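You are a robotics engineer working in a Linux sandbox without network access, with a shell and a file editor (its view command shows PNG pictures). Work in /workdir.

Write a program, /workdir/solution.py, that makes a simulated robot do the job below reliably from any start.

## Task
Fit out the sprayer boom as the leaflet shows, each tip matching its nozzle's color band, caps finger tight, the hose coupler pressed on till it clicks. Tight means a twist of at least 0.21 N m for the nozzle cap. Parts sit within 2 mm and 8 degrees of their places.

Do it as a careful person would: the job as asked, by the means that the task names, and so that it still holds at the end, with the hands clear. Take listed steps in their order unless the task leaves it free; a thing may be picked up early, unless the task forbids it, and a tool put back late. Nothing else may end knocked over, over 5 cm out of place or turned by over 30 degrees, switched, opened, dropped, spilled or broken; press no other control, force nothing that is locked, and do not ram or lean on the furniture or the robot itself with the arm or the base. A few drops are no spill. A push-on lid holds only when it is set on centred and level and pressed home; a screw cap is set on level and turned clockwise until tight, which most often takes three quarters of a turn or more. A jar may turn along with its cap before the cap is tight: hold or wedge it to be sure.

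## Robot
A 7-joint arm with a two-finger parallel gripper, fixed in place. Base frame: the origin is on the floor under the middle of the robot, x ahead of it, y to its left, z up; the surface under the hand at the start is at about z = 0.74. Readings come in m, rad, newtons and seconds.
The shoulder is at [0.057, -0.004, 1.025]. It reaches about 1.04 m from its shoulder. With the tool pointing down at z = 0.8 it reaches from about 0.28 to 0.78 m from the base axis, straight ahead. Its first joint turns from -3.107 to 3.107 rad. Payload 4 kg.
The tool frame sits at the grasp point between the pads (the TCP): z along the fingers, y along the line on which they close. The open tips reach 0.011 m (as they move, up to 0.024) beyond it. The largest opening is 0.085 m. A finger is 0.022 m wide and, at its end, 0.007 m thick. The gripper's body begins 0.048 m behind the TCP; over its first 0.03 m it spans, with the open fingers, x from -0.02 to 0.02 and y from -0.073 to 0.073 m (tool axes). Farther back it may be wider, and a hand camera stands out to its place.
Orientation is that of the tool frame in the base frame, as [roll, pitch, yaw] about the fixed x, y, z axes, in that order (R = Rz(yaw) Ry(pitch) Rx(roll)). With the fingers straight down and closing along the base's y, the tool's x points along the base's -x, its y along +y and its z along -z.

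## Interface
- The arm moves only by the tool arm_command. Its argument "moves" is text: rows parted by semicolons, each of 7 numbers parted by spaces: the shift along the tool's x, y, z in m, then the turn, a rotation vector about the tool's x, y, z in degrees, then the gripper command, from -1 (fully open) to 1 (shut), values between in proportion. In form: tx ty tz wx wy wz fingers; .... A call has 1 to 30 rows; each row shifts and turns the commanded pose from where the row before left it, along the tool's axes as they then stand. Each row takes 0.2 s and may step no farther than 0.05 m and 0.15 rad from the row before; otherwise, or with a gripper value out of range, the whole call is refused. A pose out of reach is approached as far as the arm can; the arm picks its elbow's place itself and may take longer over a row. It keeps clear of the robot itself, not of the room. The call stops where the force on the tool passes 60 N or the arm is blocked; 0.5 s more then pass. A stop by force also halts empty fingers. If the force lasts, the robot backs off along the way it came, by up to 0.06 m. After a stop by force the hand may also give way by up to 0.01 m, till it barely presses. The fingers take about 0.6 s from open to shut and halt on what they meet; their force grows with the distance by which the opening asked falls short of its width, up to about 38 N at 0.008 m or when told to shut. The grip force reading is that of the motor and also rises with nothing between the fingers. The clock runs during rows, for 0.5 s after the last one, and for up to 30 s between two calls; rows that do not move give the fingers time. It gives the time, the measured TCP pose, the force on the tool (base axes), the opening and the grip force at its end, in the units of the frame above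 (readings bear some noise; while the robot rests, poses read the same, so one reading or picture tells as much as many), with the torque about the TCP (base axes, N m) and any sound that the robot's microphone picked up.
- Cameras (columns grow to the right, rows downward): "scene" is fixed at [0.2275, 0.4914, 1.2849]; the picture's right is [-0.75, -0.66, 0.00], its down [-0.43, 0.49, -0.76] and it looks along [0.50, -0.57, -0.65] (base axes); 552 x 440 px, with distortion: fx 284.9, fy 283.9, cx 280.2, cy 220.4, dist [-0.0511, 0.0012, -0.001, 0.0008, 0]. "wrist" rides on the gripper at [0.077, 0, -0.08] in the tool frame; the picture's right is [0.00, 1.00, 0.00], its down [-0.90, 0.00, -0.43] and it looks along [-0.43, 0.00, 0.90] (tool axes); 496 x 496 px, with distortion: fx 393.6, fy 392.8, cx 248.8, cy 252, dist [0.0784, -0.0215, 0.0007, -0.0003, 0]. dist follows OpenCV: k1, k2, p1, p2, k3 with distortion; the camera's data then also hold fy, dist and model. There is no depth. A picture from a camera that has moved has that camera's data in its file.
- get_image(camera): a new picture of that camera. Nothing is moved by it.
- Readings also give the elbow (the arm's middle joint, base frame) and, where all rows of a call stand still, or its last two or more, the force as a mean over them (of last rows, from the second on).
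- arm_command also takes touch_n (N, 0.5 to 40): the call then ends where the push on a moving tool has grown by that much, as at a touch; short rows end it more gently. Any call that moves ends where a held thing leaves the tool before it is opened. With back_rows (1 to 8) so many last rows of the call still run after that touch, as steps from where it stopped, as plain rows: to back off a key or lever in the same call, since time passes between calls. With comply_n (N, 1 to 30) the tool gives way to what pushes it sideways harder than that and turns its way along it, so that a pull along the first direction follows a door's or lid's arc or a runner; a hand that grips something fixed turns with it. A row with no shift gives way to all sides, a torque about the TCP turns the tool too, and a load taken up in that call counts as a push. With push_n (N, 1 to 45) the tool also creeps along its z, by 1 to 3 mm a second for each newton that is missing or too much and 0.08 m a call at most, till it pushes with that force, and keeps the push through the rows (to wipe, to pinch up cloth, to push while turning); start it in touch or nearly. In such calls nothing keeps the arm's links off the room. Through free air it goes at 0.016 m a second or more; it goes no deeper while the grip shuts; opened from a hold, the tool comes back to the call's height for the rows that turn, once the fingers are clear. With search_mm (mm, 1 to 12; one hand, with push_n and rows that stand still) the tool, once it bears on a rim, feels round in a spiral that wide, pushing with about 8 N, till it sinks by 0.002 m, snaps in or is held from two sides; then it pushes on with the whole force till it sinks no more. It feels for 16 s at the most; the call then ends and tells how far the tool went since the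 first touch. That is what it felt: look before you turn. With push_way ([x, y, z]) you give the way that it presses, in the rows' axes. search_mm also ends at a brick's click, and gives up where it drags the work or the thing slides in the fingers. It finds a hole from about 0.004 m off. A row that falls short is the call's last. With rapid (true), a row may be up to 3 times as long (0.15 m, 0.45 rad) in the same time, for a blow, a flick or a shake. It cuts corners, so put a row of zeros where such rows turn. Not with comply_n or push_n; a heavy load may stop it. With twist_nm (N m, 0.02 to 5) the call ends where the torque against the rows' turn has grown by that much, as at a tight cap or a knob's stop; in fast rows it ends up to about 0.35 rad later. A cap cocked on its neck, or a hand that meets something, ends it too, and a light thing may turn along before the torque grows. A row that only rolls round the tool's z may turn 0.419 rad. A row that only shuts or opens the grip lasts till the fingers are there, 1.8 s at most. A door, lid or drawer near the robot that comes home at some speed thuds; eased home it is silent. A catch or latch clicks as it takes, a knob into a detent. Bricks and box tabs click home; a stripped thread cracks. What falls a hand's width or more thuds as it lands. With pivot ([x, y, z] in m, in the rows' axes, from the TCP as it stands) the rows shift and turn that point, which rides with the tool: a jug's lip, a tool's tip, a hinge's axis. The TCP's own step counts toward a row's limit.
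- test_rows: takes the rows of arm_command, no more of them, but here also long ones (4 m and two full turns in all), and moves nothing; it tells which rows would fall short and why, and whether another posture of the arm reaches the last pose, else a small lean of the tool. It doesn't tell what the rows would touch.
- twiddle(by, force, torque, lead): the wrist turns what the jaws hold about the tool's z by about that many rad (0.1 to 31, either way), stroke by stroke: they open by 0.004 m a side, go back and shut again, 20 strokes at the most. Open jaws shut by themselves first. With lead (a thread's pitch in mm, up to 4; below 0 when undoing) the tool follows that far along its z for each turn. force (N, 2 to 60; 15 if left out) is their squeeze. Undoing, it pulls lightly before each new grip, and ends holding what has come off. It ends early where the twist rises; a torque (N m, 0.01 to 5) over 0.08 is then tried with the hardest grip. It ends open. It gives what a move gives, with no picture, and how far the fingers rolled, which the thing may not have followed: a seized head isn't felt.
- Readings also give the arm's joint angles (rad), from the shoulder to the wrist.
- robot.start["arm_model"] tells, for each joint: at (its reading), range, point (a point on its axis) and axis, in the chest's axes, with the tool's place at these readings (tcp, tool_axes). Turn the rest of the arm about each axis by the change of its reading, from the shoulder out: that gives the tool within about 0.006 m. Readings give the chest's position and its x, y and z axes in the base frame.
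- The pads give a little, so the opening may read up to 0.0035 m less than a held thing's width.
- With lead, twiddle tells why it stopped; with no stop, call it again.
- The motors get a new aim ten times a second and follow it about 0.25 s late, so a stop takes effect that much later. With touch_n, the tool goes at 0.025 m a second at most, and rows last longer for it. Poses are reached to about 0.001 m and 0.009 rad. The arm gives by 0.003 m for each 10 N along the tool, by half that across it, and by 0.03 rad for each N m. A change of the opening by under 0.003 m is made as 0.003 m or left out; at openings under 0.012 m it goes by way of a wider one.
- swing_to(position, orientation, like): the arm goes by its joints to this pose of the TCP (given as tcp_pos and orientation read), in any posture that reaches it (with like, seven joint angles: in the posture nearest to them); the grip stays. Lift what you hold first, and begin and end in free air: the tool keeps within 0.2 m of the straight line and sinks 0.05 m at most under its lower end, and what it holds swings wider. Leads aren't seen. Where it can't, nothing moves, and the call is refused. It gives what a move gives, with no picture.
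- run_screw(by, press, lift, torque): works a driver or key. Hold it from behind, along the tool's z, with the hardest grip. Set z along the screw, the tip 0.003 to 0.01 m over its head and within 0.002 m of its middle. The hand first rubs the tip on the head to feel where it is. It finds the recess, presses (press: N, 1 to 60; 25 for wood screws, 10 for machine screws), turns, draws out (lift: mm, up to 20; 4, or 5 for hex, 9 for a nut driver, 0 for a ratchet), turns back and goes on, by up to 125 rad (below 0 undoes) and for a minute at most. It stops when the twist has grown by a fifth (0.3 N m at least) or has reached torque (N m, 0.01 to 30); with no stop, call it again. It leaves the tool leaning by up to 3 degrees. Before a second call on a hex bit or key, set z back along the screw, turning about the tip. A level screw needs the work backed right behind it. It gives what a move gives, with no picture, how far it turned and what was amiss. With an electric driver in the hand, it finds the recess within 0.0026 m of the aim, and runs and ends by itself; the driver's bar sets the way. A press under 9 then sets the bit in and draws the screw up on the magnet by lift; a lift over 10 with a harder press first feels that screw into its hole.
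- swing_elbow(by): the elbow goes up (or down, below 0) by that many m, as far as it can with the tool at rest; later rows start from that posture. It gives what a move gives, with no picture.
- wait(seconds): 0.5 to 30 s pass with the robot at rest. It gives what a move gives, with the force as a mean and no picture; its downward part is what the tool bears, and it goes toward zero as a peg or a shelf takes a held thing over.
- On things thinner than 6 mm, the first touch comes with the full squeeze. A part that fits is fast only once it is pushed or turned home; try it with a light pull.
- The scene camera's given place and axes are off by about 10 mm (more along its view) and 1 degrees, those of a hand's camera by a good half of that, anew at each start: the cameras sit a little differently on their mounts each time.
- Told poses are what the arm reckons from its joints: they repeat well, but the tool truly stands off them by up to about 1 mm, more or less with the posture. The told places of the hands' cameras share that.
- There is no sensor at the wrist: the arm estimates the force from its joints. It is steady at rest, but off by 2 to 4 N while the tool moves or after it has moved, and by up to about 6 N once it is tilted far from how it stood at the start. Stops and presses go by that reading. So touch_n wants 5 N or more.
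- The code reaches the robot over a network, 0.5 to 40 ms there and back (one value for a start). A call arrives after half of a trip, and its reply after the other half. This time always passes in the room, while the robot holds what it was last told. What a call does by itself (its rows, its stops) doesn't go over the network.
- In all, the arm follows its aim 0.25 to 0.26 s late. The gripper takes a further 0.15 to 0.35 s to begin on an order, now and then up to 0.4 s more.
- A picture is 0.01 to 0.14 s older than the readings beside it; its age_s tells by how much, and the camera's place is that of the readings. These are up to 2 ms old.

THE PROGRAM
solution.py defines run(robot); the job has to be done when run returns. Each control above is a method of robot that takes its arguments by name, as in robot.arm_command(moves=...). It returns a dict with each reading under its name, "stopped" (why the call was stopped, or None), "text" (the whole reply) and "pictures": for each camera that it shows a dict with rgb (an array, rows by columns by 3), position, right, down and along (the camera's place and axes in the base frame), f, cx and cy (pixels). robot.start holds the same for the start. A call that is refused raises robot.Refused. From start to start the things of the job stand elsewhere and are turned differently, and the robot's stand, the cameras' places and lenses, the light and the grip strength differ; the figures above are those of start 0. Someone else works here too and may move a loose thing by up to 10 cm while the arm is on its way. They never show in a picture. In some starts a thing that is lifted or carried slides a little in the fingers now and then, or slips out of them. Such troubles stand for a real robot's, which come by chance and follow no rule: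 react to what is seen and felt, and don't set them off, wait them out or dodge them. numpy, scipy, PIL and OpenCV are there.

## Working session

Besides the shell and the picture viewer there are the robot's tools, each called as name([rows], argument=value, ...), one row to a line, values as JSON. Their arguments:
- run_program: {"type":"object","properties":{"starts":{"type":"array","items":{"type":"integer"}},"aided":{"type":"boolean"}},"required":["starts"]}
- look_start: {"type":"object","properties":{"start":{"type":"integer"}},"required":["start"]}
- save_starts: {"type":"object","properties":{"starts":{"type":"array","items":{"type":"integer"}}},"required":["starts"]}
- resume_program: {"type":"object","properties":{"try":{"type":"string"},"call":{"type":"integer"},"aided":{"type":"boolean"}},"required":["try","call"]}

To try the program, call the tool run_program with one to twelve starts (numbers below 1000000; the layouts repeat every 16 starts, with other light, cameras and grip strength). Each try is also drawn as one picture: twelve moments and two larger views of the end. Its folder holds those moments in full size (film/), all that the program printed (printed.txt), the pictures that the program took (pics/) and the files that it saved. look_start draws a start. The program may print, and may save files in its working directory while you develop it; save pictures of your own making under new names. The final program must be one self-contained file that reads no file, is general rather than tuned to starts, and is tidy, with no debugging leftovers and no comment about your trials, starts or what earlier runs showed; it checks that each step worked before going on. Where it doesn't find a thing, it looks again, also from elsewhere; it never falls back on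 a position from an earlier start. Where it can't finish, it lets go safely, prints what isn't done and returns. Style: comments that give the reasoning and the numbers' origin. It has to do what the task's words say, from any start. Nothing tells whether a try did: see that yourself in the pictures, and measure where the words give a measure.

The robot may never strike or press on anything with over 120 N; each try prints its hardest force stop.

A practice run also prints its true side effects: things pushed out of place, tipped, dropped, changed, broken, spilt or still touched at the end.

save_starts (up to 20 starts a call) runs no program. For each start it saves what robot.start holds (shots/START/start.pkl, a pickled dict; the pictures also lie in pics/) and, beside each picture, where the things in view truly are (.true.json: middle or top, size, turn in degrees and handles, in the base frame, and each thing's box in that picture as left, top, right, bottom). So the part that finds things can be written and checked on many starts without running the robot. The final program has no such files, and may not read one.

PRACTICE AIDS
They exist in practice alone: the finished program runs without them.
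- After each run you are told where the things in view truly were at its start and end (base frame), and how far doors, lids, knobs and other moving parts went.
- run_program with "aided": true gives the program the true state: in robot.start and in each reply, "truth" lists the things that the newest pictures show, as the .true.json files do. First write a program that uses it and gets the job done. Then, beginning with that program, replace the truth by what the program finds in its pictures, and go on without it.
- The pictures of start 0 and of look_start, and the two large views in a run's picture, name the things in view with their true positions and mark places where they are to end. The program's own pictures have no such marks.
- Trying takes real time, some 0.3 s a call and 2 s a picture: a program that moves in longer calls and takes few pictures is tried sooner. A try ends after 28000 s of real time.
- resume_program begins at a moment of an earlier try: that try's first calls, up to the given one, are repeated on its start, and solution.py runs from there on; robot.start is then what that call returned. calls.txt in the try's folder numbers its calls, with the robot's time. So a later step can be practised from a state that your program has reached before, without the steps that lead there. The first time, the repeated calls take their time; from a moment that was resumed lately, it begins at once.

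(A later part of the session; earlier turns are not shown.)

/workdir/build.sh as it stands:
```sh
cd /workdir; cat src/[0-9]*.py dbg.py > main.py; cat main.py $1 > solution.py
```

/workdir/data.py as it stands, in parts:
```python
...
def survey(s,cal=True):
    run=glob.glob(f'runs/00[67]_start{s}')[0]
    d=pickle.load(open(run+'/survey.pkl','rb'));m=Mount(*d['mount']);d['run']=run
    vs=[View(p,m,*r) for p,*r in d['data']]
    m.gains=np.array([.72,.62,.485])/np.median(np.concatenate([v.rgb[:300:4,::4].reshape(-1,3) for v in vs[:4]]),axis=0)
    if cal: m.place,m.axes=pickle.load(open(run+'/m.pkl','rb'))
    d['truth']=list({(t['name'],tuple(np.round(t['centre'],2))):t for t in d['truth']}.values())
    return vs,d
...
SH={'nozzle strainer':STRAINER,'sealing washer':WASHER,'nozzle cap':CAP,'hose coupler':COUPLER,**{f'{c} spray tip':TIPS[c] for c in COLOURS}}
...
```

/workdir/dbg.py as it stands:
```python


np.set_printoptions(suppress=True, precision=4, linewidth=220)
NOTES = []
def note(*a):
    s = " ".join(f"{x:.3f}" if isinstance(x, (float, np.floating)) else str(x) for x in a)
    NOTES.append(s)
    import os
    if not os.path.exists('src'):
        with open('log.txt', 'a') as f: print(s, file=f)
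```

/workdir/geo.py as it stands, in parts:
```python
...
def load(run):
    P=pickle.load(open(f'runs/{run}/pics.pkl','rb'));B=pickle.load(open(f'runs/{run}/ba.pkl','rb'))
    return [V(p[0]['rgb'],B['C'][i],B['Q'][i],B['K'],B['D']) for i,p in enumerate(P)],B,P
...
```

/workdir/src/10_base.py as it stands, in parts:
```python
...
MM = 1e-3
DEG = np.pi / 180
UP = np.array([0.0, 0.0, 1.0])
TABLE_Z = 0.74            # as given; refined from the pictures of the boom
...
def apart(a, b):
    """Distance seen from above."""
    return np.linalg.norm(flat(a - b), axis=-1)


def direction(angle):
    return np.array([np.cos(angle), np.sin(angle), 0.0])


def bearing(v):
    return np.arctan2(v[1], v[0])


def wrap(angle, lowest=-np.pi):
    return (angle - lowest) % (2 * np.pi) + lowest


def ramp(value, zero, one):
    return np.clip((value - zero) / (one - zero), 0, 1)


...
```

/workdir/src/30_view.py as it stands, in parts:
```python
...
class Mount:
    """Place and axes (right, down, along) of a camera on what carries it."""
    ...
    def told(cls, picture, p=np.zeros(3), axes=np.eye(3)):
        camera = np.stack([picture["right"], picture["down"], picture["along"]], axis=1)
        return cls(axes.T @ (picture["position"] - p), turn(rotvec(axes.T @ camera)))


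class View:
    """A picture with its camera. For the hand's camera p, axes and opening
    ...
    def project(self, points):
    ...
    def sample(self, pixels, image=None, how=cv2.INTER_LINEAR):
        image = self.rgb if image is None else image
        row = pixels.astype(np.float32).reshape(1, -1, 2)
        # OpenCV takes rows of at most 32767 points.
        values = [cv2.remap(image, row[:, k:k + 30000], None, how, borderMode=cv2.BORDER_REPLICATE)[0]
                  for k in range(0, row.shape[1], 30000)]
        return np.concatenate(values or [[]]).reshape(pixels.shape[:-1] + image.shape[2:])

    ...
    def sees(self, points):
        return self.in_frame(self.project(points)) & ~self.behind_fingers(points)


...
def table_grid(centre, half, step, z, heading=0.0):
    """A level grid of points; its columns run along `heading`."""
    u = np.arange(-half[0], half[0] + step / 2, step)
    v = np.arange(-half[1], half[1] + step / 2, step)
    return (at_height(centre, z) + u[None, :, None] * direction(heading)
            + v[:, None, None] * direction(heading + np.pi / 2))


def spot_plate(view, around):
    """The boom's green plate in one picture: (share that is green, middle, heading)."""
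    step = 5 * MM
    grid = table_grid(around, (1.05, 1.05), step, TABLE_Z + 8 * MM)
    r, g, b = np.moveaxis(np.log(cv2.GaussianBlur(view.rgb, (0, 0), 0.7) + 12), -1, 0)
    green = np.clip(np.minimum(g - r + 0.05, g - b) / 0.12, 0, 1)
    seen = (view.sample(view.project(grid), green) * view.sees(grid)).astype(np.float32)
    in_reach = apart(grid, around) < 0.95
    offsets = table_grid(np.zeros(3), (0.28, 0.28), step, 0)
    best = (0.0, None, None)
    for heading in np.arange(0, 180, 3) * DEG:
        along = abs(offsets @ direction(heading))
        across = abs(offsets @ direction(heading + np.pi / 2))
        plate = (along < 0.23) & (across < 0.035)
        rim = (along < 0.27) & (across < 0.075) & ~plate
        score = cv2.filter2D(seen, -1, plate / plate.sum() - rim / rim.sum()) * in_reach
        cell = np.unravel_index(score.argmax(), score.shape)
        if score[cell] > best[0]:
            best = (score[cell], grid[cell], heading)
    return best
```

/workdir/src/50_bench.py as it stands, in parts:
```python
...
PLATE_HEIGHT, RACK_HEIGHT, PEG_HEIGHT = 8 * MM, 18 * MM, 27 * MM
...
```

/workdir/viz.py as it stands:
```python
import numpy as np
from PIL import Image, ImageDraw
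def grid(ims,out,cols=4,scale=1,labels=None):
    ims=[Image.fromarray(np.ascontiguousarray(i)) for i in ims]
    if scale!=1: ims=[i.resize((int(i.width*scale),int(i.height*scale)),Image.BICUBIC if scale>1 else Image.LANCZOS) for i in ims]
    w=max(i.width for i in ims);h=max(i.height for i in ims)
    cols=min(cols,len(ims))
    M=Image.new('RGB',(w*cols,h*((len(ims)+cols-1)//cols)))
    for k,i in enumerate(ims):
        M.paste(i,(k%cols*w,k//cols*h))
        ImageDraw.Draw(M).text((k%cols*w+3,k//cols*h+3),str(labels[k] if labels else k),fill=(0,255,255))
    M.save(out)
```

```bash
cd /workdir && cat src/50_bench.py; cat data.py t2.py exp_survey.py
```

```text
# ------------------------------------------------------------------- bench

# The boom and the rack as measured in pictures; heights are above the table.
NOZZLE_SPACING = 0.19
RIM_HEIGHT, INLET_HEIGHT = 88 * MM, 74.7 * MM
PLATE_HEIGHT, RACK_HEIGHT, PEG_HEIGHT = 8 * MM, 18 * MM, 27 * MM
PEGS = np.array([-0.10, -0.06, -0.02])      # along the rack; its three holes mirror them
PIPE = Shape("pipe", [(0, -232, "steel"), (11, -232, "steel"), (11, 232, "steel"), (0, 232)])
BLOCK = Shape("block", [(0, 15, "black"), (18, 15, "black"), (18, 48, "black"), (0, 48)])
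# The leaflet's stand: half its width, its height and how far it leans back.
LEAFLET_HALF, LEAFLET_HEIGHT, LEAFLET_LEAN = 0.21, 0.265, 0.135

# Patches of paint by which a shape is sighted: paint, radius and height in mm.
MARKS = {STRAINER: [("white", 8, 31), ("steel", 6, 15)], WASHER: [("orange", 9, 2)], CAP: [("black", 16, 8)],
         COUPLER: [("green", 15, 16), ("brass", 6, 41)], **{TIPS[colour]: [(colour, 8, 6)] for colour in COLOURS}}
# A lying part rests on its widest and its farthest edge, so its axis climbs by these degrees.
LYING_SLOPE = {STRAINER: 7, CAP: 0, COUPLER: 0, WASHER: 30, **{tip: -15 for tip in TIPS.values()}}
GOOD_FIT = 0.55           # real parts fit with 0.7 or more, look-alikes with under 0.45


def sightings(paint, radius, views, masks, grid, heights):
    """Where the views agree on a round patch of a paint, best first. `grid` is
    a level grid that is tried at several heights."""
    step = apart(grid[0, 0], grid[0, 1])
    spans = apart(table_grid(np.zeros(3), [int(2 * radius / step) * step] * 2, step, 0), np.zeros(3))
    disc, ring = spans < radius, (spans > 1.3 * radius) & (spans < 2 * radius)
    scores = []
    for height in heights:
        total, count = np.zeros(grid.shape[:2], np.float32), np.full(grid.shape[:2], 0.5, np.float32)
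        for view, mask in zip(views, masks):
            pixels = view.project(grid + height * UP)
            seen = view.shows(pixels, mask)
            total[seen] += np.minimum(view.sample(pixels[seen], view.likeness(paint)), 1)
            count += seen
        scores.append(cv2.filter2D(total / count, -1, disc / disc.sum() - ring / ring.sum()))
    score, level = np.max(scores, axis=0), np.argmax(scores, axis=0)
    peaks = (score == ndimage.maximum_filter(score, len(disc) // 2 + 2)) & (score > 0.1)
    spots = grid[peaks] + np.outer(np.array(heights)[level[peaks]], UP)
    return spots[np.argsort(-score[peaks])]


def block(centre, top, half=(0, 0), heading=0.0, radius=0.0):
    """An obstacle: a rectangle widened by a radius, solid from its top down."""
    return [*centre[:2], heading, *half, radius, top]


class Bench:
    """What is known of the things on the table."""

    def __init__(self, middle, outward):
        self.middle, self.outward = at_height(middle, TABLE_Z), outward
        self.nozzles, self.inlet, self.leaflet, self.rack = {}, None, None, None
        self.hiders = []      # parts of the boom that may stand before a loose part
        self.loose = []
        self.fitted = []
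        self.masks = weakref.WeakKeyDictionary()

    @property
    def table(self):
        return self.middle[2]

    @property
    def heading(self):
        return bearing(self.outward) + np.pi / 2

    def at(self, along, behind=0.0, height=0.0):
        return self.middle + along * direction(self.heading) + behind * self.outward + height * UP

    def find_boom(self, views):
        """Finds the three nozzles near their likely places, tells their bands'
        colours, and finds the inlet, which stands midway between two of them."""
        tries = {}
        for place, colour in itertools.product((-1, 0, 1), COLOURS):
            body = Body(NOZZLES[colour], self.at(place * NOZZLE_SPACING, 0, RIM_HEIGHT))
            near = [view for view in views if view.in_frame(view.project(body.p), -80)]
            seek(body, near, 60 * MM, 3 * MM)
            score = seek(body, near, 4 * MM, heights=np.arange(-6, 7, 2) * MM)
            tries[place, colour] = score * painted(body, near), body
        order = max(itertools.permutations(COLOURS), key=lambda order: sum(tries[key][0] for key in zip((-1, 0, 1), order)))
        note("boom", np.array([score for score, _ in tries.values()]))
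        self.nozzles = {colour: tries[place, colour][1] for place, colour in zip((-1, 0, 1), order)}
        first, middle, last = (nozzle.p for nozzle in self.nozzles.values())
        self.inlet = max((Body(INLET, (middle + end) / 2 + (INLET_HEIGHT - RIM_HEIGHT) * UP) for end in (first, last)),
                         key=lambda body: painted(body, views))
        return self.settle_boom(views)

    def settle_boom(self, views):
        """Fits nozzles, inlet and the hand's camera together."""
        seats = [*self.nozzles.values(), self.inlet]
        quality = fit(seats, views, [3, 3, 3, 0, 0, 0], mount=views[0].mount)
        ends = sorted((nozzle.p for nozzle in self.nozzles.values()), key=lambda p: p @ direction(self.heading))
        self.middle = np.mean(ends, axis=0) - RIM_HEIGHT * UP
        self.outward = unit(np.cross(ends[2] - ends[0], UP))
        self.hiders = [*seats, Body(PIPE, self.at(0, 0, 30.5 * MM), direction(self.heading)),
                       *(Body(BLOCK, at_height(seat.p, self.table)) for seat in seats),
                       *(Body(BLOCK, self.at(along)) for along in (-0.142, 0.142))]
        off = max(np.linalg.norm(p - self.at(k * NOZZLE_SPACING, 0, RIM_HEIGHT)) for k, p in zip((-1, 0, 1), ends))
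        return quality > GOOD_FIT and off < 3 * MM

    def find_leaflet(self, views):
        """Looks for the foot of its page: a line with white above it and none before or beside it."""
        side = np.linspace(-LEAFLET_HALF + 0.01, LEAFLET_HALF - 0.01, 21)
        page = [(u, rise * LEAFLET_LEAN, rise * LEAFLET_HEIGHT) for u in side for rise in (0.03, 0.15)]
        around = ([(u, -gap, 0) for u in side for gap in (0.008, 0.03)]
                  + [(u * (LEAFLET_HALF + 0.015), rise * LEAFLET_LEAN, rise * LEAFLET_HEIGHT)
                     for u in (-1, 1) for rise in (0.03, 0.07, 0.11, 0.15)])
        signs = np.repeat([1, -1], [len(page), len(around)])
        feet = table_grid(self.at(0, 0.14), (0.25, 0.1), 8 * MM, self.table, self.heading)[:, ::2].reshape(-1, 3)
        best = 0.5
        for heading in self.heading + np.pi + np.arange(-30, 31, 2) * DEG:
            points = feet[:, None] + np.array(page + around) @ turn(UP * heading).T
            votes, count = np.zeros(points.shape[:2]), np.full(points.shape[:2], 0.1)
            for view in views:
                pixels = view.project(points)
                seen = view.shows(pixels)
                votes += seen * np.sign(view.sample(pixels, view.likeness("white")) - 0.4)
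                count += seen
            score = (votes / count * signs).mean(axis=1)
            if score.max() > best:
                best, self.leaflet = score.max(), (feet[score.argmax()], heading)
        return best

    def find_rack(self, views):
        """Places the rack by a washer on its peg and the three dark holes."""
        pegged = [part.p for part in self.loose if part.shape is WASHER and part.p[2] > self.table + RACK_HEIGHT + 4 * MM]
        best = 0.0
        for heading, peg in itertools.product(np.arange(0, 360, 1.5) * DEG, PEGS if pegged else ()):
            way, across = direction(heading), direction(heading + np.pi / 2)
            centre = at_height(pegged[0] - peg * way, self.table + RACK_HEIGHT)
            if all(apart(centre + np.outer(PEGS, way), p).min() < 3 * MM for p in pegged):
                points = centre - np.outer(PEGS, way) + np.outer([0, -11 * MM, 11 * MM], across)[:, None]
                depth, count = np.zeros(3), np.full(3, 0.1)
                for view in views:
                    dark, seen = view.sample(view.project(points), view.likeness("black")), view.sees(points[0])
                    depth, count = depth + seen * (dark[0] - dark[1:].max(axis=0)), count + seen
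                if np.median(depth / count) > best:
                    best, self.rack = np.median(depth / count), (centre, heading)

    def mask(self, view):
        """Where a view shows fingers, boom or leaflet, whose paints are also those of parts."""
        if view not in self.masks:
            ends = view.far_points.reshape(-1, 3)
            blocked = np.any([body.hides(view.eye, ends) for body in self.hiders], axis=0)
            foot, heading = self.leaflet
            rise = LEAFLET_LEAN * direction(heading + np.pi / 2) + LEAFLET_HEIGHT * UP
            u, v, w = np.linalg.solve(np.stack([LEAFLET_HALF * direction(heading), rise, foot - view.eye], axis=1), (ends - view.eye).T)
            blocked |= (abs(u) < w) & (v > 0) & (v < w)
            self.masks[view] = view.finger_mask + blocked.reshape(view.finger_mask.shape)
        return self.masks[view]

    def floor(self, p):
        """Height of what a part at p rests on: table, plate or rack."""
        blocks = np.array(self.floors())
        return max([self.table, *blocks[self.beside(p[None], blocks)[0] < 0, 6]])

    def floors(self):
        plate = [block(self.middle, self.table + PLATE_HEIGHT, (0.24, 0.035), self.heading)]
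        return plate + ([block(self.rack[0], self.table + RACK_HEIGHT, (0.125, 0.024), self.rack[1])] if self.rack else [])

    def blocks(self, without=()):
        """All obstacles; the sizes are those measured in pictures."""
        blocks = self.floors() + [block(self.middle, self.table + 41 * MM, (0.232, 0.0105), self.heading)]
        for side in (-1, 1):
            blocks += [block(self.at(side * 0.142), self.table + 51 * MM, (0.015, 0.021), self.heading),    # clamp
                       block(self.at(side * 0.224), self.table + 43 * MM, (0.009, 0.013), self.heading),    # end plug
                       block(self.at(side * 0.228), self.table + 12 * MM, (0.004, 0.029), self.heading)]    # bolts
        for seat in [*self.nozzles.values(), self.inlet] if self.inlet else []:
            blocks += [block(seat.p, self.table + 47 * MM, (0.015, 0.015), self.heading),
                       block(seat.p, seat.p[2], radius=seat.shape.radius)]
        if not self.inlet:
            blocks.append(block(self.middle, self.table + RIM_HEIGHT, (0.25, 0.05), self.heading))
        if self.rack:
            blocks += [block(self.rack[0] + peg * direction(self.rack[1]), self.table + 32 * MM, radius=6 * MM) for peg in PEGS
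                       if all(apart(self.rack[0] + peg * direction(self.rack[1]), part.p) > 5 * MM for part in without)]
        if self.leaflet:
            foot, heading = self.leaflet
            for rise in np.arange(8) / 8:
                centre = foot + (rise * LEAFLET_LEAN + 0.095) * direction(heading + np.pi / 2)
                blocks.append(block(centre, self.table + (rise + 1 / 8) * LEAFLET_HEIGHT, (LEAFLET_HALF + 0.02, 0.1), heading))
        for part in self.loose + self.fitted:
            if part not in without:
                radius, half, upright = part.shape.radius, part.shape.height / 2, abs(part.axis[2]) > 0.8
                blocks.append(block(part.middle, part.middle[2] + half, radius=radius) if upright else
                              block(part.middle, part.middle[2] + radius, (half, radius), bearing(part.axis)))
        return np.array(blocks)

    @staticmethod
    def beside(points, blocks):
        """How far each point lies outside each block, seen from above."""
        x, y, heading, length, width, radius, _ = blocks.T
        dx, dy = points[:, :1] - x, points[:, 1:2] - y
        along = abs(dx * np.cos(heading) + dy * np.sin(heading)) - length
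        across = abs(dy * np.cos(heading) - dx * np.sin(heading)) - width
        return np.where((along > 0) & (across > 0), np.hypot(along, across), np.maximum(along, across)) - radius

    def clearance(self, points, blocks):
        return np.maximum(self.beside(points, blocks), points[:, 2:] - blocks[:, 6]).min()

    def identify(self, shape, height, spot, views, axes):
        """The best of several attitudes for a part whose point at `height` was
        sighted at `spot`, with the quality of its fit."""
        others = [body for body in self.hiders + self.loose + self.fitted
                  if body.shape is PIPE or apart(body.p, spot) < 0.1]
        views = [view for view in views if view.sees(spot[None])[0]
                 and not any(body.hides(view.eye, spot[None])[0] for body in others)]
        views = sorted(views, key=lambda view: np.linalg.norm(view.eye - spot))[:4]
        if len(views) < 2:
            return 0.0, None
        floors = {self.floor(spot + 4 * MM * direction(k * np.pi / 2)) for k in range(4)}
        tries = []
        for axis, floor in itertools.product(axes, floors | ({self.table + PEG_HEIGHT} if shape is WASHER else set())):
            lowest = (shape.section @ [-np.hypot(*axis[:2]), axis[2]]).min()
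            body = Body(shape, at_height(spot - height * axis, floor - lowest), axis)
            tries.append((seek(body, views[:3], 7.5 * MM, 1.5 * MM), body))
        tries = sorted(tries, key=lambda entry: -entry[0])[:3]
        return max([(fit([body], views, [3, 3, 2, 5, 5, 8], others=others, reaches=(3, 2, 1.5)) * painted(body, views, others), body)
                    for score, body in tries if score > max(0.3, 0.85 * tries[0][0])],
                   key=lambda entry: entry[0], default=(0.0, None))

    def find(self, shape, count, views, grid, fallen):
        """Adds parts of a shape on the grid to the loose ones, till `count` are known."""
        slope = LYING_SLOPE[shape] * DEG
        lying = [np.cos(slope) * direction(yaw * DEG) + np.sin(slope) * UP for yaw in range(0, 360, 15)]
        axes = [UP] + ([-UP] * (shape is not WASHER) + lying if fallen else [])
        for paint, radius, height in MARKS[shape]:
            if len(self.parts(shape)) >= count:
                return
            for spot in sightings(paint, radius * MM, views, [self.mask(view) for view in views], grid, np.array([6, 15, 24, 32, 40]) * MM)[:12]:
                if len(self.parts(shape)) < count and all(apart(part.middle, spot) > part.shape.radius + 3 * MM for part in self.loose):
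                    quality, body = self.identify(shape, height * MM, spot, views, axes)
                    note("find", shape.name, spot, quality)
                    if quality > GOOD_FIT:
                        self.loose.append(body)

    def parts(self, shape):
        return [part for part in self.loose if part.shape is shape]
import pickle,glob,os,json,time,sys
from main import *
from viz import grid
np.set_printoptions(suppress=True,precision=2,linewidth=200)
def survey(s,cal=True):
    run=glob.glob(f'runs/00[67]_start{s}')[0]
    d=pickle.load(open(run+'/survey.pkl','rb'));m=Mount(*d['mount']);d['run']=run
    vs=[View(p,m,*r) for p,*r in d['data']]
    m.gains=np.array([.72,.62,.485])/np.median(np.concatenate([v.rgb[:300:4,::4].reshape(-1,3) for v in vs[:4]]),axis=0)
    if cal: m.place,m.axes=pickle.load(open(run+'/m.pkl','rb'))
    d['truth']=list({(t['name'],tuple(np.round(t['centre'],2))):t for t in d['truth']}.values())
    return vs,d
from PIL import Image
SH={'nozzle strainer':STRAINER,'sealing washer':WASHER,'nozzle cap':CAP,'hose coupler':COUPLER,**{f'{c} spray tip':TIPS[c] for c in COLOURS}}
def crop(v,bodies,half=None,size=300,others=(),gam=1,dots=True):
    b=bodies[0];c3=b.at(b.shape.section[:,1].min()/2+b.shape.section[:,1].max()/2);c=v.project(c3[None])[0]
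    half=(half or 30*MM)*v.focal[0]/np.linalg.norm(c3-v.eye);k=size/2/half
    g=np.stack(np.meshgrid(np.arange(size),np.arange(size)),-1)/k+c-half
    im=np.ascontiguousarray((255*(np.clip(v.sample(g,how=cv2.INTER_CUBIC),0,255)/255)**gam).astype(np.uint8))
    for b in bodies if dots else []:
        P,T,pa=b.outline(v,others)
        for u in (v.project(b.p+P@b.axes.T)-c+half)*k: cv2.circle(im,tuple(int(round(x)) for x in u),1,(0,255,255),-1)
    return im
def shot0(f,opening=None):
    st=pickle.load(open('shots/0/start.pkl','rb'))
    told=Mount.told(st['pictures']['wrist'],np.array(st['tcp_pos']),Rotation.from_euler('xyz',st['orientation']).as_matrix())
    m=Mount(np.array([82.9,-3.1,-79.9])*MM,turn(np.array([-20.11,-20.14,88.22])*DEG))
    j=json.load(open(f'runs/{f}_wrist.json'));j['rgb']=np.array(Image.open(f'runs/{f}_wrist.png').convert('RGB'))
    ax=turn(rotvec(np.stack([j['right'],j['down'],j['along']],1)@told.axes.T))
    return View(j,m,j['position']-ax@told.place,ax,opening)
def closeups(run):
    P=pickle.load(open(f'runs/{run}/pics.pkl','rb'));B=pickle.load(open(f'runs/{run}/ba.pkl','rb'))
    m=Mount(np.zeros(3),np.eye(3));vs=[View(p[0],m,B['C'][i],B['Q'][i]) for i,p in enumerate(P)]
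    m.gains=np.array([.72,.62,.485])/np.median(np.concatenate([v.rgb[:300:8,::8].reshape(-1,3) for v in vs]),axis=0)
    return vs
def wire(v,im,c,h,half,z0,z1,k=1,col=(0,255,255),R=None):
    C=np.array([[sx*half[0],sy*half[1],z] for sx in(-1,1) for sy in(-1,1) for z in (z0,z1)])@(turn(UP*h) if R is None else R).T+(flat(c) if R is None else c)
    for i,j in itertools.combinations(range(8),2):
        if bin(i^j).count('1')==1:
            P=np.linspace(C[i],C[j],30);P=P[((P-v.eye)@(v.axes@v.mount.axes))[:,2]>.03];u=v.project(P);u=u[v.in_frame(u,-20)]
            if len(u)>1: cv2.polylines(im,[np.round((u*k+(k-1)/2)*16).astype(np.int32)],False,col,1,cv2.LINE_AA,4)
from data import *
import main
def go(s):
    vs,d=survey(s);t0=time.time();c,h=d['c'],d['h'];out=direction(h+np.pi/2);out*=np.sign(out@c);main.NOTES.clear()
    B=Bench(c,out);ok=B.find_boom(vs[:8]);B.settle_boom(vs);t1=time.time();q=B.find_leaflet(vs[:4]+vs[8:]);t2=time.time()
    L=[t for t in d['truth'] if t['name']=='leaflet' and apart(np.array(t['centre']),c)<.4][0];F=turn(UP*B.leaflet[1])
    o=[f"{s} {ok} leaflet {q:.2f} {(L['centre']-B.leaflet[0])@F*1e3} {wrap(B.leaflet[1]-L['yaw']*DEG)/DEG:.0f}"]
    g=table_grid(B.at(0,-.07),(.5,.26),3*MM,B.table,B.heading)
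    for sh,n in ((WASHER,3),*((t,1) for t in TIPS.values()),(CAP,3),(COUPLER,1),(STRAINER,3)):
        B.find(sh,n+int(sys.argv[1]),vs,g,sh is COUPLER)
        if sh is WASHER: B.find_rack(vs)
    T=[t for t in d['truth'] if t['name'] in SH];er=[]
    for b in B.loose:
        t=min((t for t in T if SH[t['name']] is b.shape),key=lambda t:apart(np.array(t['centre']),b.middle));er.append(np.linalg.norm(t['centre']-b.middle)*1e3)
    R=[t for t in d['truth'] if t['name']=='nozzle rack'][0]
    o.append(f"n {len(B.loose)} err {np.array(er).round(1)} rack {apart(np.array(R['centre']),B.rack[0])*1e3:.0f} t {t1-t0:.0f} {t2-t1:.0f} {time.time()-t2:.0f}")
    Q={}
    for n in main.NOTES[1:]: Q.setdefault(n.split()[1][:3],[]).append(n.split()[-1][1:4].replace('.00','0') if n[-5]=='0' else '1')
    return ' '.join(o)+'\n   '+main.NOTES[0]+' '+' '.join(k+':'+','.join(v) for k,v in Q.items())
if __name__=='__main__':
    from multiprocessing import Pool
    for r in Pool(2).imap(go,[int(a) for a in sys.argv[2:]] or range(16)): print(r)

import pickle
def run(robot):
    arm=Arm(robot); pic=robot.start['pictures']['scene']
    mount=Mount.told(robot.start['pictures']['wrist'],arm.p,arm.axes)
    sc,c,h=spot_plate(View(pic,Mount.told(pic)),arm.shoulder)
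    out=direction(h+np.pi/2); out*=np.sign(out@(c-arm.shoulder)); left=np.cross(UP,out)
    data=[];truth=[]
    def look(t,d,roll,pitch):
        hd=arm.azimuth(t)+roll*DEG
        for extra in range(0,40,2):
            axes=turn(np.cross(direction(arm.azimuth(t)),UP)*extra*DEG)@hand_axes(hd,direction(hd+np.pi/2)*pitch*DEG)
            p=t-axes@(mount.axes[:,2]*d+mount.place)
            if arm.stretch(p,axes)<0.95: break
        ok=arm.move(p,axes)
        if not ok: print(arm.reading['text'])
        r=robot.get_image(camera='wrist'); data.append((r['pictures']['wrist'],arm.p,arm.axes,arm.opening)); truth.extend(r.get('truth',[]))
    arm.move(at_height(arm.p,1.1))
    az=arm.azimuth(c)
    arm.elbow_up(at_height(arm.shoulder+0.4*direction(az),1.08),az)
    arm.width=0.07
    for u in (-.3,-.1,.1,.3): look(c+u*left-0.03*out,0.30,0,-15)
    for u,roll in ((.3,-60),(.1,-20),(-.1,20),(-.3,60)): look(c+u*left-0.19*out,0.32,roll,0)
    for u in (-.17,0,.17): look(at_height(c+u*left,0.82),0.17,0,0)
    pickle.dump(dict(data=data,truth=truth,c=c,h=h,mount=(mount.place,mount.axes)),open('survey.pkl','wb'))
```

View /workdir/start0/pics/000_wrist.png

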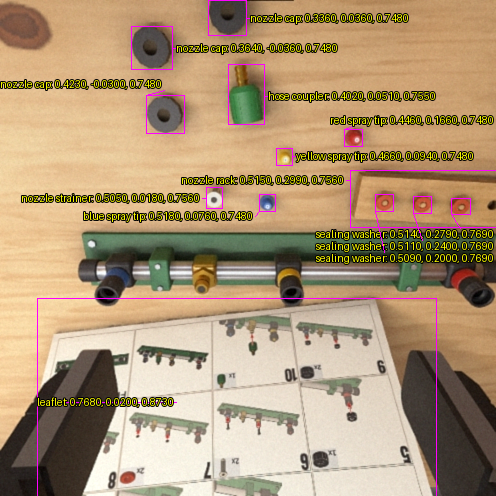

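```bash
cd /workdir && cat exp_m1.py exp_m2.py exp_m3.py exp_m4.py pics.py viz.py; ls runs runs/016_start0
```

```text
def run(robot):
    np.set_printoptions(suppress=True,precision=4,linewidth=200)
    arm=Arm(robot)
    def pic(): return robot.get_image(camera='wrist').get('truth',[])
    def find(name,near):
        ts=[t for t in pic() if t['name']==name]
        t=min(ts,key=lambda t:np.linalg.norm(np.array(t['centre'])[:2]-near[:2]));print(t['name'],t['centre'],t['tilt'],t['yaw']);return np.array(t['centre'])
    def say(s): print(s,arm.p,'open',round(arm.opening,4),'ff',arm.reading['finger_force'],'F',arm.force,arm.reading['stopped'])
    arm.elbow_up(np.array([.45,.05,1.05]),0)
    N=np.array([.590,.1002,.828])
    ax=hand_axes(0)
    for name,c,w,gz,rz in (('nozzle strainer',(0.416,0.317),.0173,.767,.829),('sealing washer',(.509,.2),.0175,.7675,.8285),('yellow spray tip',(.466,.094),.0115,.746,.8325),('nozzle cap',(.336,.036),.033,.744,None)):
        c=np.array([*c,0]);arm.width=w+.012;r=fingertip_reach(w)
        arm.move(at_height(arm.aim_p,.93));arm.move(at_height(c,.93),ax);arm.move(at_height(c,gz+r+.04),ax)
        c=find(name,c)
        arm.move(at_height(c,gz+r+.02),ax);arm.move(at_height(c,gz+r),ax,step=.01);say('down')
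        arm.set_opening(w-.003);say('grip');find(name,c)
        arm.move(at_height(c,.93));say('lift');find(name,c)
        arm.move(at_height(N,.93));arm.move(at_height(N,.828+r+.032));say('above');find(name,N)
        if rz:
            arm.move(at_height(N,rz+r),step=.005,touch_n=6);say('in');find(name,N)
            arm.set_opening(w+.008);say('rel');find(name,N)
            arm.move(at_height(N,.89));find(name,N)
        else:
            arm.move(at_height(N,.82+r),step=.005,touch_n=6);say('in');find(name,N)
            for i in range(2):
                arm._note(robot.twiddle(by=12,force=20,torque=.35,lead=1.5));print(arm.reading['text']);find(name,N)
            arm.aim_p,arm.aim_axes=arm.p,arm.axes;arm.width=.05
            arm.move(at_height(N,.89));find(name,N)

def run(robot):
    np.set_printoptions(suppress=True,precision=4,linewidth=200)
    arm=Arm(robot)
    def pic(): return robot.get_image(camera='wrist').get('truth',[])
    def find(name,near):
        ts=[t for t in pic() if t['name']==name]
        if not ts: print('none');return
        t=min(ts,key=lambda t:np.linalg.norm(np.array(t['centre'])[:2]-near[:2]));print(t['name'],t['centre'],t['tilt'],t['yaw']);return np.array(t['centre']),t['yaw']*DEG
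    def say(s): print(s,arm.p,'open',round(arm.opening,4),'ff',arm.reading['finger_force'],'F',arm.force,arm.reading['joint angles'],arm.reading['stopped'],'REACH' if 'out of reach' in arm.reading['text'] else '')
    def pitched(h,a): return hand_axes(h,direction(h+np.pi/2)*a*DEG)
    arm.elbow_up(np.array([.45,.05,1.05]),0)
    c=np.array([.402,.051,.7555]);arm.width=.045
    arm.move(at_height(c,.85),hand_axes(9*DEG));c,yaw=find('hose coupler',c)
    arm.move(at_height(c,.77),step=.01);arm.set_opening(.02);say('grip');arm.move(at_height(c,.85))
    c=np.array([.38,.16,.7555])
    arm.move(at_height(c,.85),hand_axes(-90*DEG));arm.move(at_height(c,.7705),step=.01);arm.set_opening(.045);arm.move(at_height(c,.85));c,yaw=find('hose coupler',c)
    c[2]=.7555;b=direction(90*DEG);g=c-b*.006
    ax=pitched(-90*DEG,-50);p=g-ax[:,2]*.0145
    arm.move(p+UP*.06,ax);say('above');find('hose coupler',c);arm.move(p,step=.01,touch_n=8);say('down');arm.set_opening(.02);say('grip');find('hose coupler',c)
    arm.move(p+UP*.15);find('hose coupler',c)
    I=np.array([.590,.015,.816]);ax=pitched(-125*DEG,40);p=I+UP*.019-ax[:,2]*.0145
    arm.move(p+UP*.07,ax);say('over');find('hose coupler',c);robot.get_image(camera='scene')
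    arm.move(p+UP*.005,ax);say('over');find('hose coupler',c)
    arm.move(p-UP*.02,ax,step=.004,touch_n=6);say('touch');find('hose coupler',c)
    for f in (10,15,20,25,30,36,45):
        arm.follow([(arm.aim_p,arm.aim_axes)]*10,push_n=f,push_way=(arm.aim_axes.T@-UP).tolist());say('push');print(arm.reading['text'].split('chest axes')[1][50:]);find('hose coupler',c)
        if 'click' in arm.reading['text']:break
    print(arm.reading.keys());arm.aim_p,arm.aim_axes=arm.p,arm.axes
    arm.move(arm.p+UP*.02,step=.002,touch_n=min(f+5,40));say('pull');find('hose coupler',c)
    arm.set_opening(.045);arm.move(arm.p-arm.axes[:,2]*.05);find('hose coupler',c)

def run(robot):
    np.set_printoptions(suppress=True,precision=4,linewidth=200)
    arm=Arm(robot);arm.width=.02
    def pic(): return robot.get_image(camera='wrist').get('truth',[])
    def find(name='hose coupler'):
        for t in pic():
            if t['name']==name: print(t['centre'],t['tilt'])
    def say(s): print(s,arm.p,'open',round(arm.opening,4),'F',arm.force,arm.reading['text'].split(']]')[1])
    def push(f,**k):
        way=(arm.aim_axes.T@-UP)*[.5,.5,1]
        arm.follow([(arm.aim_p,arm.aim_axes)]*10,push_n=f,push_way=(arm.aim_axes.T@-UP).tolist(),**k);say('push');find()
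    arm.move(arm.aim_p+[0,-.009,0]);find();arm.move(arm.aim_p-UP*.04,step=.004,touch_n=6);say("touch");find()
    for f in (10,15,20,25,30,36,45):
        push(f)
        if 'click' in arm.reading['text']:break
    print(arm.reading.keys());arm.aim_p,arm.aim_axes=arm.p,arm.axes
    for i in range(5): arm.move(arm.aim_p+UP*.002,step=.002);say('pull')
    find()
    arm.set_opening(.045);arm.move(arm.p-arm.axes[:,2]*.05);find()

def run(robot):
    np.set_printoptions(suppress=True,precision=4,linewidth=200)
    arm=Arm(robot);arm.width=.048
    log=open('log.txt','w')
    def pic(): return robot.get_image(camera='wrist').get('truth',[])
    def find(name='nozzle cap'):
        for t in pic():
            if t['name']==name and t['centre'][2]>.8: return t['yaw']
    H=lambda:heading_and_lean(arm.aim_axes)[0]/DEG
    def say(s): print(s,round(heading_and_lean(arm.axes)[0]/DEG),find(),arm.opening,'F',arm.force,'M',arm.reading['moment'][2],arm.reading['t'],arm.reading['text'].split(']]')[1].replace('\n',' ')[:50],file=log)
    def pitched(h,a): return hand_axes(h,direction(h+np.pi/2)*a*DEG)
    N=np.array([.590,.1000,.8255])
    def pose(h,a=0): 
        ax=pitched(h*DEG,a);return N-ax[:,2]*.014,ax
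    arm.move(arm.p+UP*.04);arm.move(pose(120)[0]+UP*.04,pose(120)[1]);arm.move(*pose(120));
    arm.set_opening(.02);say('grip')
    for tw in (.05,.05,.1,.1,.15,.15,.15,.2,.2,.2,.25,.25,.3,.3,.35,.35,.4,.4,.5,.5,.6,.6,.7,.8,1):
        if H()<-60: arm.set_opening(.044);N[2]=.8245;arm.move(*pose(120));arm.set_opening(.02);say('grip')
        arm.follow([pose(x) for x in np.arange(H()-6,-120,-6)[:30]],twist_nm=tw);say(tw)
    print(arm.reading['stopped'],file=log)
    arm.set_opening(.044);say('open')
    arm._note(robot.twiddle(by=3,force=60,torque=3));say('tw');print(arm.reading['text'].split(']]')[1],file=log)
    log.close()
import sys,glob,numpy as np
from PIL import Image
from viz import grid
# pics.py run first last [crop x0 y0 x1 y1] scale cols
a=sys.argv[1:]
fs=sorted(glob.glob(f'runs/{a[0]}/pics/*_wrist.png'))[int(a[1]):int(a[2])]
x0,y0,x1,y1=map(int,a[3:7]) if len(a)>3 else (0,0,496,496)
grid([np.array(Image.open(f).convert('RGB'))[y0:y1,x0:x1] for f in fs],'v/a.png',int(a[8]) if len(a)>8 else 4,float(a[7]) if len(a)>7 else .6,[f[-13:-10] for f in fs])
import numpy as np
from PIL import Image, ImageDraw
def grid(ims,out,cols=4,scale=1,labels=None):
    ims=[Image.fromarray(np.ascontiguousarray(i)) for i in ims]
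    if scale!=1: ims=[i.resize((int(i.width*scale),int(i.height*scale)),Image.BICUBIC if scale>1 else Image.LANCZOS) for i in ims]
    w=max(i.width for i in ims);h=max(i.height for i in ims)
    cols=min(cols,len(ims))
    M=Image.new('RGB',(w*cols,h*((len(ims)+cols-1)//cols)))
    for k,i in enumerate(ims):
        M.paste(i,(k%cols*w,k//cols*h))
        ImageDraw.Draw(M).text((k%cols*w+3,k//cols*h+3),str(labels[k] if labels else k),fill=(0,255,255))
    M.save(out)
runs:
002_start0
003_start0
005_start0
005_start16
006_start0
006_start1
006_start2
006_start3
006_start4
006_start5
006_start6
006_start7
007_start10
007_start11
007_start12
007_start13
007_start14
007_start15
007_start8
007_start9
008_start0
009_start0
010_start0
011_start0
012_start0
013_start0
014_start0
015_start0
016_start0

runs/016_start0:
calls.txt
film
film.png
log.txt
pics
printed.txt
solution.py
```

```bash
cd /workdir && python - <<'E'
import re
s=open('src/30_view.py').read()
i=s.index('def spot_plate')
s=s[:i]+'''def spot_plate(views, around, span, step, headings):
    """The boom's green plate within `span` of a place: how much greener it is
    than its surroundings (0 to 1), its middle and its heading."""
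    grid = table_grid(around, [span + 0.28] * 2, step, TABLE_Z + PLATE_HEIGHT)
    total, count = np.zeros(grid.shape[:2], np.float32), np.full(grid.shape[:2], 0.01, np.float32)
    for view in views:
        r, g, b = np.moveaxis(np.log(cv2.GaussianBlur(view.rgb, (0, 0), 0.7) + 12), -1, 0)
        seen = view.sees(grid)
        total += seen * view.sample(view.project(grid), ramp(np.minimum(g - r + 0.05, g - b), 0, 0.12))
        count += seen
    offsets = table_grid(np.zeros(3), [int(0.28 / step) * step] * 2, step, 0)
    best = (0.0, around, 0.0)
    for heading in headings:
        outside = np.maximum(abs(offsets @ direction(heading)) - PLATE_HALF[0],
                             abs(offsets @ direction(heading + np.pi / 2)) - PLATE_HALF[1])
        plate, rim = outside < 0, (outside >= 0) & (outside < 0.035)
        score = cv2.filter2D(total / count, -1, plate / plate.sum() - rim / rim.sum()) * (apart(grid, around) < span)
        cell = np.unravel_index(score.argmax(), score.shape)
        if score[cell] > best[0]:
            best = (score[cell], grid[cell], heading)
    return best
'''
open('src/30_view.py','w').write(s)
s=open('src/50_bench.py').read()
s=s.replace("PLATE_HEIGHT, RACK_HEIGHT, PEG","PLATE_HALF, RACK_HALF = (0.24, 0.035), (0.125, 0.024)\nPLATE_HEIGHT, RACK_HEIGHT, PEG").replace("PLATE_HEIGHT, (0.24, 0.035)","PLATE_HEIGHT, PLATE_HALF").replace("RACK_HEIGHT, (0.125, 0.024)","RACK_HEIGHT, RACK_HALF")
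open('src/50_bench.py','w').write(s)
E
sh build.sh; cat > t1.py <<'E'
from data import *
for s in range(16):
    vs,d=survey(s);T=d['truth']
    b=[t for t in T if 'boom' in t['name']][0];bc=np.array(b['centre'])
    o=[]
    for k in (s,s+16):
        st=pickle.load(open(f'shots/{k}/start.pkl','rb'));pic=st['pictures']['scene']
        sc,c,h=spot_plate([View(pic,Mount.told(pic))],np.zeros(3),.95,5*MM,np.arange(0,180,3)*DEG)
        o.append(f"{sc:.2f} {apart(c,bc)*1e3:3.0f} {wrap(2*(h-b['yaw']*DEG))/2/DEG:3.0f}")
    sc,c,h=spot_plate(vs[:8],c,.08,2.5*MM,h+np.arange(-8,8.1,.5)*DEG)
    out=direction(h+np.pi/2);out*=np.sign(out@c);F=np.stack([np.cross(UP,out),out,UP],1)
    L=[t for t in T if t['name']=='leaflet' and apart(np.array(t['centre']),c)<.4][0]
    P=np.array([t['centre'] for t in T if t['name'] in SH]);r=apart(P,np.array([.057,0,0]))
    print(s,o,f"{sc:.2f}",((c-bc)@F*1e3)[:2],f"{wrap(2*(h-b['yaw']*DEG))/2/DEG:.1f}",'leaf',((L['centre']-bc)@F)[:2],f"{wrap(L['yaw']*DEG-bearing(out)+np.pi/2)/DEG:.0f} r {r.min():.2f} {r.max():.2f} az {bearing(c)/DEG:.0f} out {bearing(out)/DEG:.0f} R {apart(c,0*c):.2f}")
print(b,sorted({t['name'] for t in T}))
E
python t1.py
```

```text
Traceback (most recent call last):
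  File "/workdir/t1.py", line 4, in <module>
    b=[t for t in T if 'boom' in t['name']][0];bc=np.array(b['centre'])
      ~~~~~~~~~~~~~~~~~~~~~~~~~~~~~~~~~~~~~^^^
IndexError: list index out of range
```

```bash
cd /workdir && python - <<'E'
from data import *
vs,d=survey(0)
for t in {t['name']:t for t in d['truth']}.values(): print({k:v for k,v in t.items() if k!='box'})
E
```

```text
{'name': 'nozzle strainer', 'centre': [0.5, 0.455, 0.756], 'size': [0.017, 0.017, 0.032], 'yaw': -38.0, 'tilt': 0, 'foot_top_z': [0.74, 0.772]}
{'name': 'sealing washer', 'centre': [0.509, 0.2, 0.769], 'size': [0.018, 0.018, 0.004], 'yaw': -94.0, 'tilt': 0, 'foot_top_z': [0.767, 0.771]}
{'name': 'red spray tip', 'centre': [0.446, 0.166, 0.748], 'size': [0.018, 0.018, 0.016], 'yaw': 163.0, 'tilt': 0, 'foot_top_z': [0.74, 0.756]}
{'name': 'yellow spray tip', 'centre': [0.466, 0.094, 0.748], 'size': [0.018, 0.018, 0.016], 'yaw': -65.0, 'tilt': 0, 'foot_top_z': [0.74, 0.756]}
{'name': 'blue spray tip', 'centre': [0.518, 0.076, 0.748], 'size': [0.018, 0.018, 0.016], 'yaw': 118.0, 'tilt': 0, 'foot_top_z': [0.74, 0.756]}
{'name': 'nozzle cap', 'centre': [0.364, -0.036, 0.748], 'size': [0.033, 0.033, 0.016], 'yaw': -162.0, 'tilt': 0, 'foot_top_z': [0.74, 0.756]}
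{'name': 'hose coupler', 'centre': [0.402, 0.051, 0.755], 'size': [0.031, 0.031, 0.05], 'yaw': -171.0, 'tilt': 90, 'foot_top_z': [0.74, 0.771]}
{'name': 'leaflet', 'centre': [0.768, 0.02, 0.873], 'size': [0.42, 0.193, 0.265], 'yaw': -82.0, 'tilt': 0, 'foot_top_z': [0.74, 1.005]}
{'name': 'bump knob', 'centre': [0.41, -0.47, 0.751], 'size': [0.046, 0.046, 0.023], 'yaw': -90.0, 'tilt': 0, 'foot_top_z': [0.74, 0.763]}
{'name': 'head cover', 'centre': [0.63, -0.53, 0.753], 'size': [0.109, 0.109, 0.027], 'yaw': -90.0, 'tilt': 0, 'foot_top_z': [0.74, 0.767]}
{'name': 'nozzle rack', 'centre': [0.515, 0.299, 0.756], 'size': [0.25, 0.048, 0.032], 'yaw': -94.0, 'tilt': 0, 'foot_top_z': [0.74, 0.772]}
{'name': 'wound spool', 'centre': [0.5, -0.55, 0.765], 'size': [0.082, 0.082, 0.05], 'yaw': -90.0, 'tilt': 0, 'foot_top_z': [0.74, 0.789]}
```

```bash
cd /workdir && cat > t1.py <<'E'
from data import *
for s in range(16):
    vs,d=survey(s);T=d['truth']
    o=[]
    for k in (s,s+16):
        st=pickle.load(open(f'shots/{k}/start.pkl','rb'));pic=st['pictures']['scene']
        sc,c,h=spot_plate([View(pic,Mount.told(pic))],np.zeros(3),.95,5*MM,np.arange(0,180,3)*DEG)
        o.append((sc,c,h))
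    sc,c,h=spot_plate(vs[:8],c,.08,2.5*MM,h+np.arange(-8,8.1,.5)*DEG)
    o=[f"{a:.2f} {apart(c,b)*1e3:3.0f} {wrap(2*(h-k))/2/DEG:3.0f}" for a,b,k in o]
    out=direction(h+np.pi/2);out*=np.sign(out@c);F=np.stack([np.cross(UP,out),out,UP],1)
    L=[t for t in T if t['name']=='leaflet' and apart(np.array(t['centre']),c)<.4][0]
    P=np.array([t['centre'] for t in T if t['name'] in SH]);r=apart(P,np.array([.057,0,0]))
    print(s,o,f"{sc:.2f}",c[:2]*1e3,'leaf',((L['centre']-c)@F)[:2],f"{wrap(L['yaw']*DEG-bearing(out)+np.pi/2)/DEG:.0f} r {r.min():.2f} {r.max():.2f} az {bearing(c)/DEG:.0f} out {bearing(out)/DEG:.1f} R {apart(c,0*c):.2f}")
E
python t1.py
```

```text
0 ['0.53  18   0', '0.45   5   0'] 0.62 [590. 100.] leaf [-0.08  0.18] 8 r 0.28 0.64 az 10 out 0.5 R 0.60
1 ['0.56  12   0', '0.67  24   3'] 0.51 [ 250.  -687.5] leaf [0.08 0.21] -3 r 0.51 0.69 az -70 out -90.0 R 0.73
2 ['0.48  20   0', '0.52   9   0'] 0.60 [692.5 100. ] leaf [-0.04  0.22] -2 r 0.44 0.67 az 8 out -0.0 R 0.70
3 ['0.52  34   0', '0.48   9   0'] 0.58 [742.5 150. ] leaf [0.01 0.22] 8 r 0.48 0.80 az 11 out -0.0 R 0.76
4 ['0.45  37   0', '0.56  10   0'] 0.59 [742.5  50. ] leaf [0.06 0.24] 11 r 0.50 0.65 az 4 out -0.0 R 0.74
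5 ['0.58  18   0', '0.51  13   0'] 0.56 [692.5  50. ] leaf [0.01 0.23] 11 r 0.42 0.61 az 4 out -0.0 R 0.69
6 ['0.49   7   0', '0.51   5   0'] 0.59 [640. 200.] leaf [-0.08  0.2 ] -16 r 0.35 0.74 az 17 out 0.5 R 0.67
7 ['0.54  13   0', '0.60  20   0'] 0.60 [692.5 150. ] leaf [0.08 0.18] -4 r 0.44 0.80 az 12 out -0.0 R 0.71
8 ['0.49   6   0', '0.49  23   0'] 0.60 [642.5 250. ] leaf [0.01 0.22] 7 r 0.38 0.69 az 21 out -0.0 R 0.69
9 ['0.52   9   0', '0.57  30   0'] 0.58 [592.5 200. ] leaf [-0.09  0.23] -7 r 0.32 0.68 az 19 out -0.0 R 0.63
10 ['0.54  36   0', '0.53  22   3'] 0.58 [590. 150.] leaf [0.12 0.22] -2 r 0.30 0.74 az 14 out -0.0 R 0.61
11 ['0.52   9   0', '0.58   6   0'] 0.60 [742.5 200. ] leaf [0.   0.22] -17 r 0.47 0.75 az 15 out -0.0 R 0.77
12 ['0.57   7   0', '0.53  10   0'] 0.61 [ 200. -590.] leaf [-0.1   0.19] -10 r 0.40 0.61 az -71 out -90.0 R 0.62
13 ['0.46  10   0', '0.50  25   0'] 0.57 [690. 100.] leaf [0.01 0.22] 1 r 0.45 0.74 az 8 out -0.0 R 0.70
14 ['0.61   9   0', '0.57  23   0'] 0.61 [692.5 100. ] leaf [0.06 0.21] 0 r 0.42 0.62 az 8 out -0.0 R 0.70
15 ['0.54  18   0', '0.51  18   0'] 0.60 [692.5 150. ] leaf [-0.    0.19] 0 r 0.43 0.59 az 12 out -0.0 R 0.71
```

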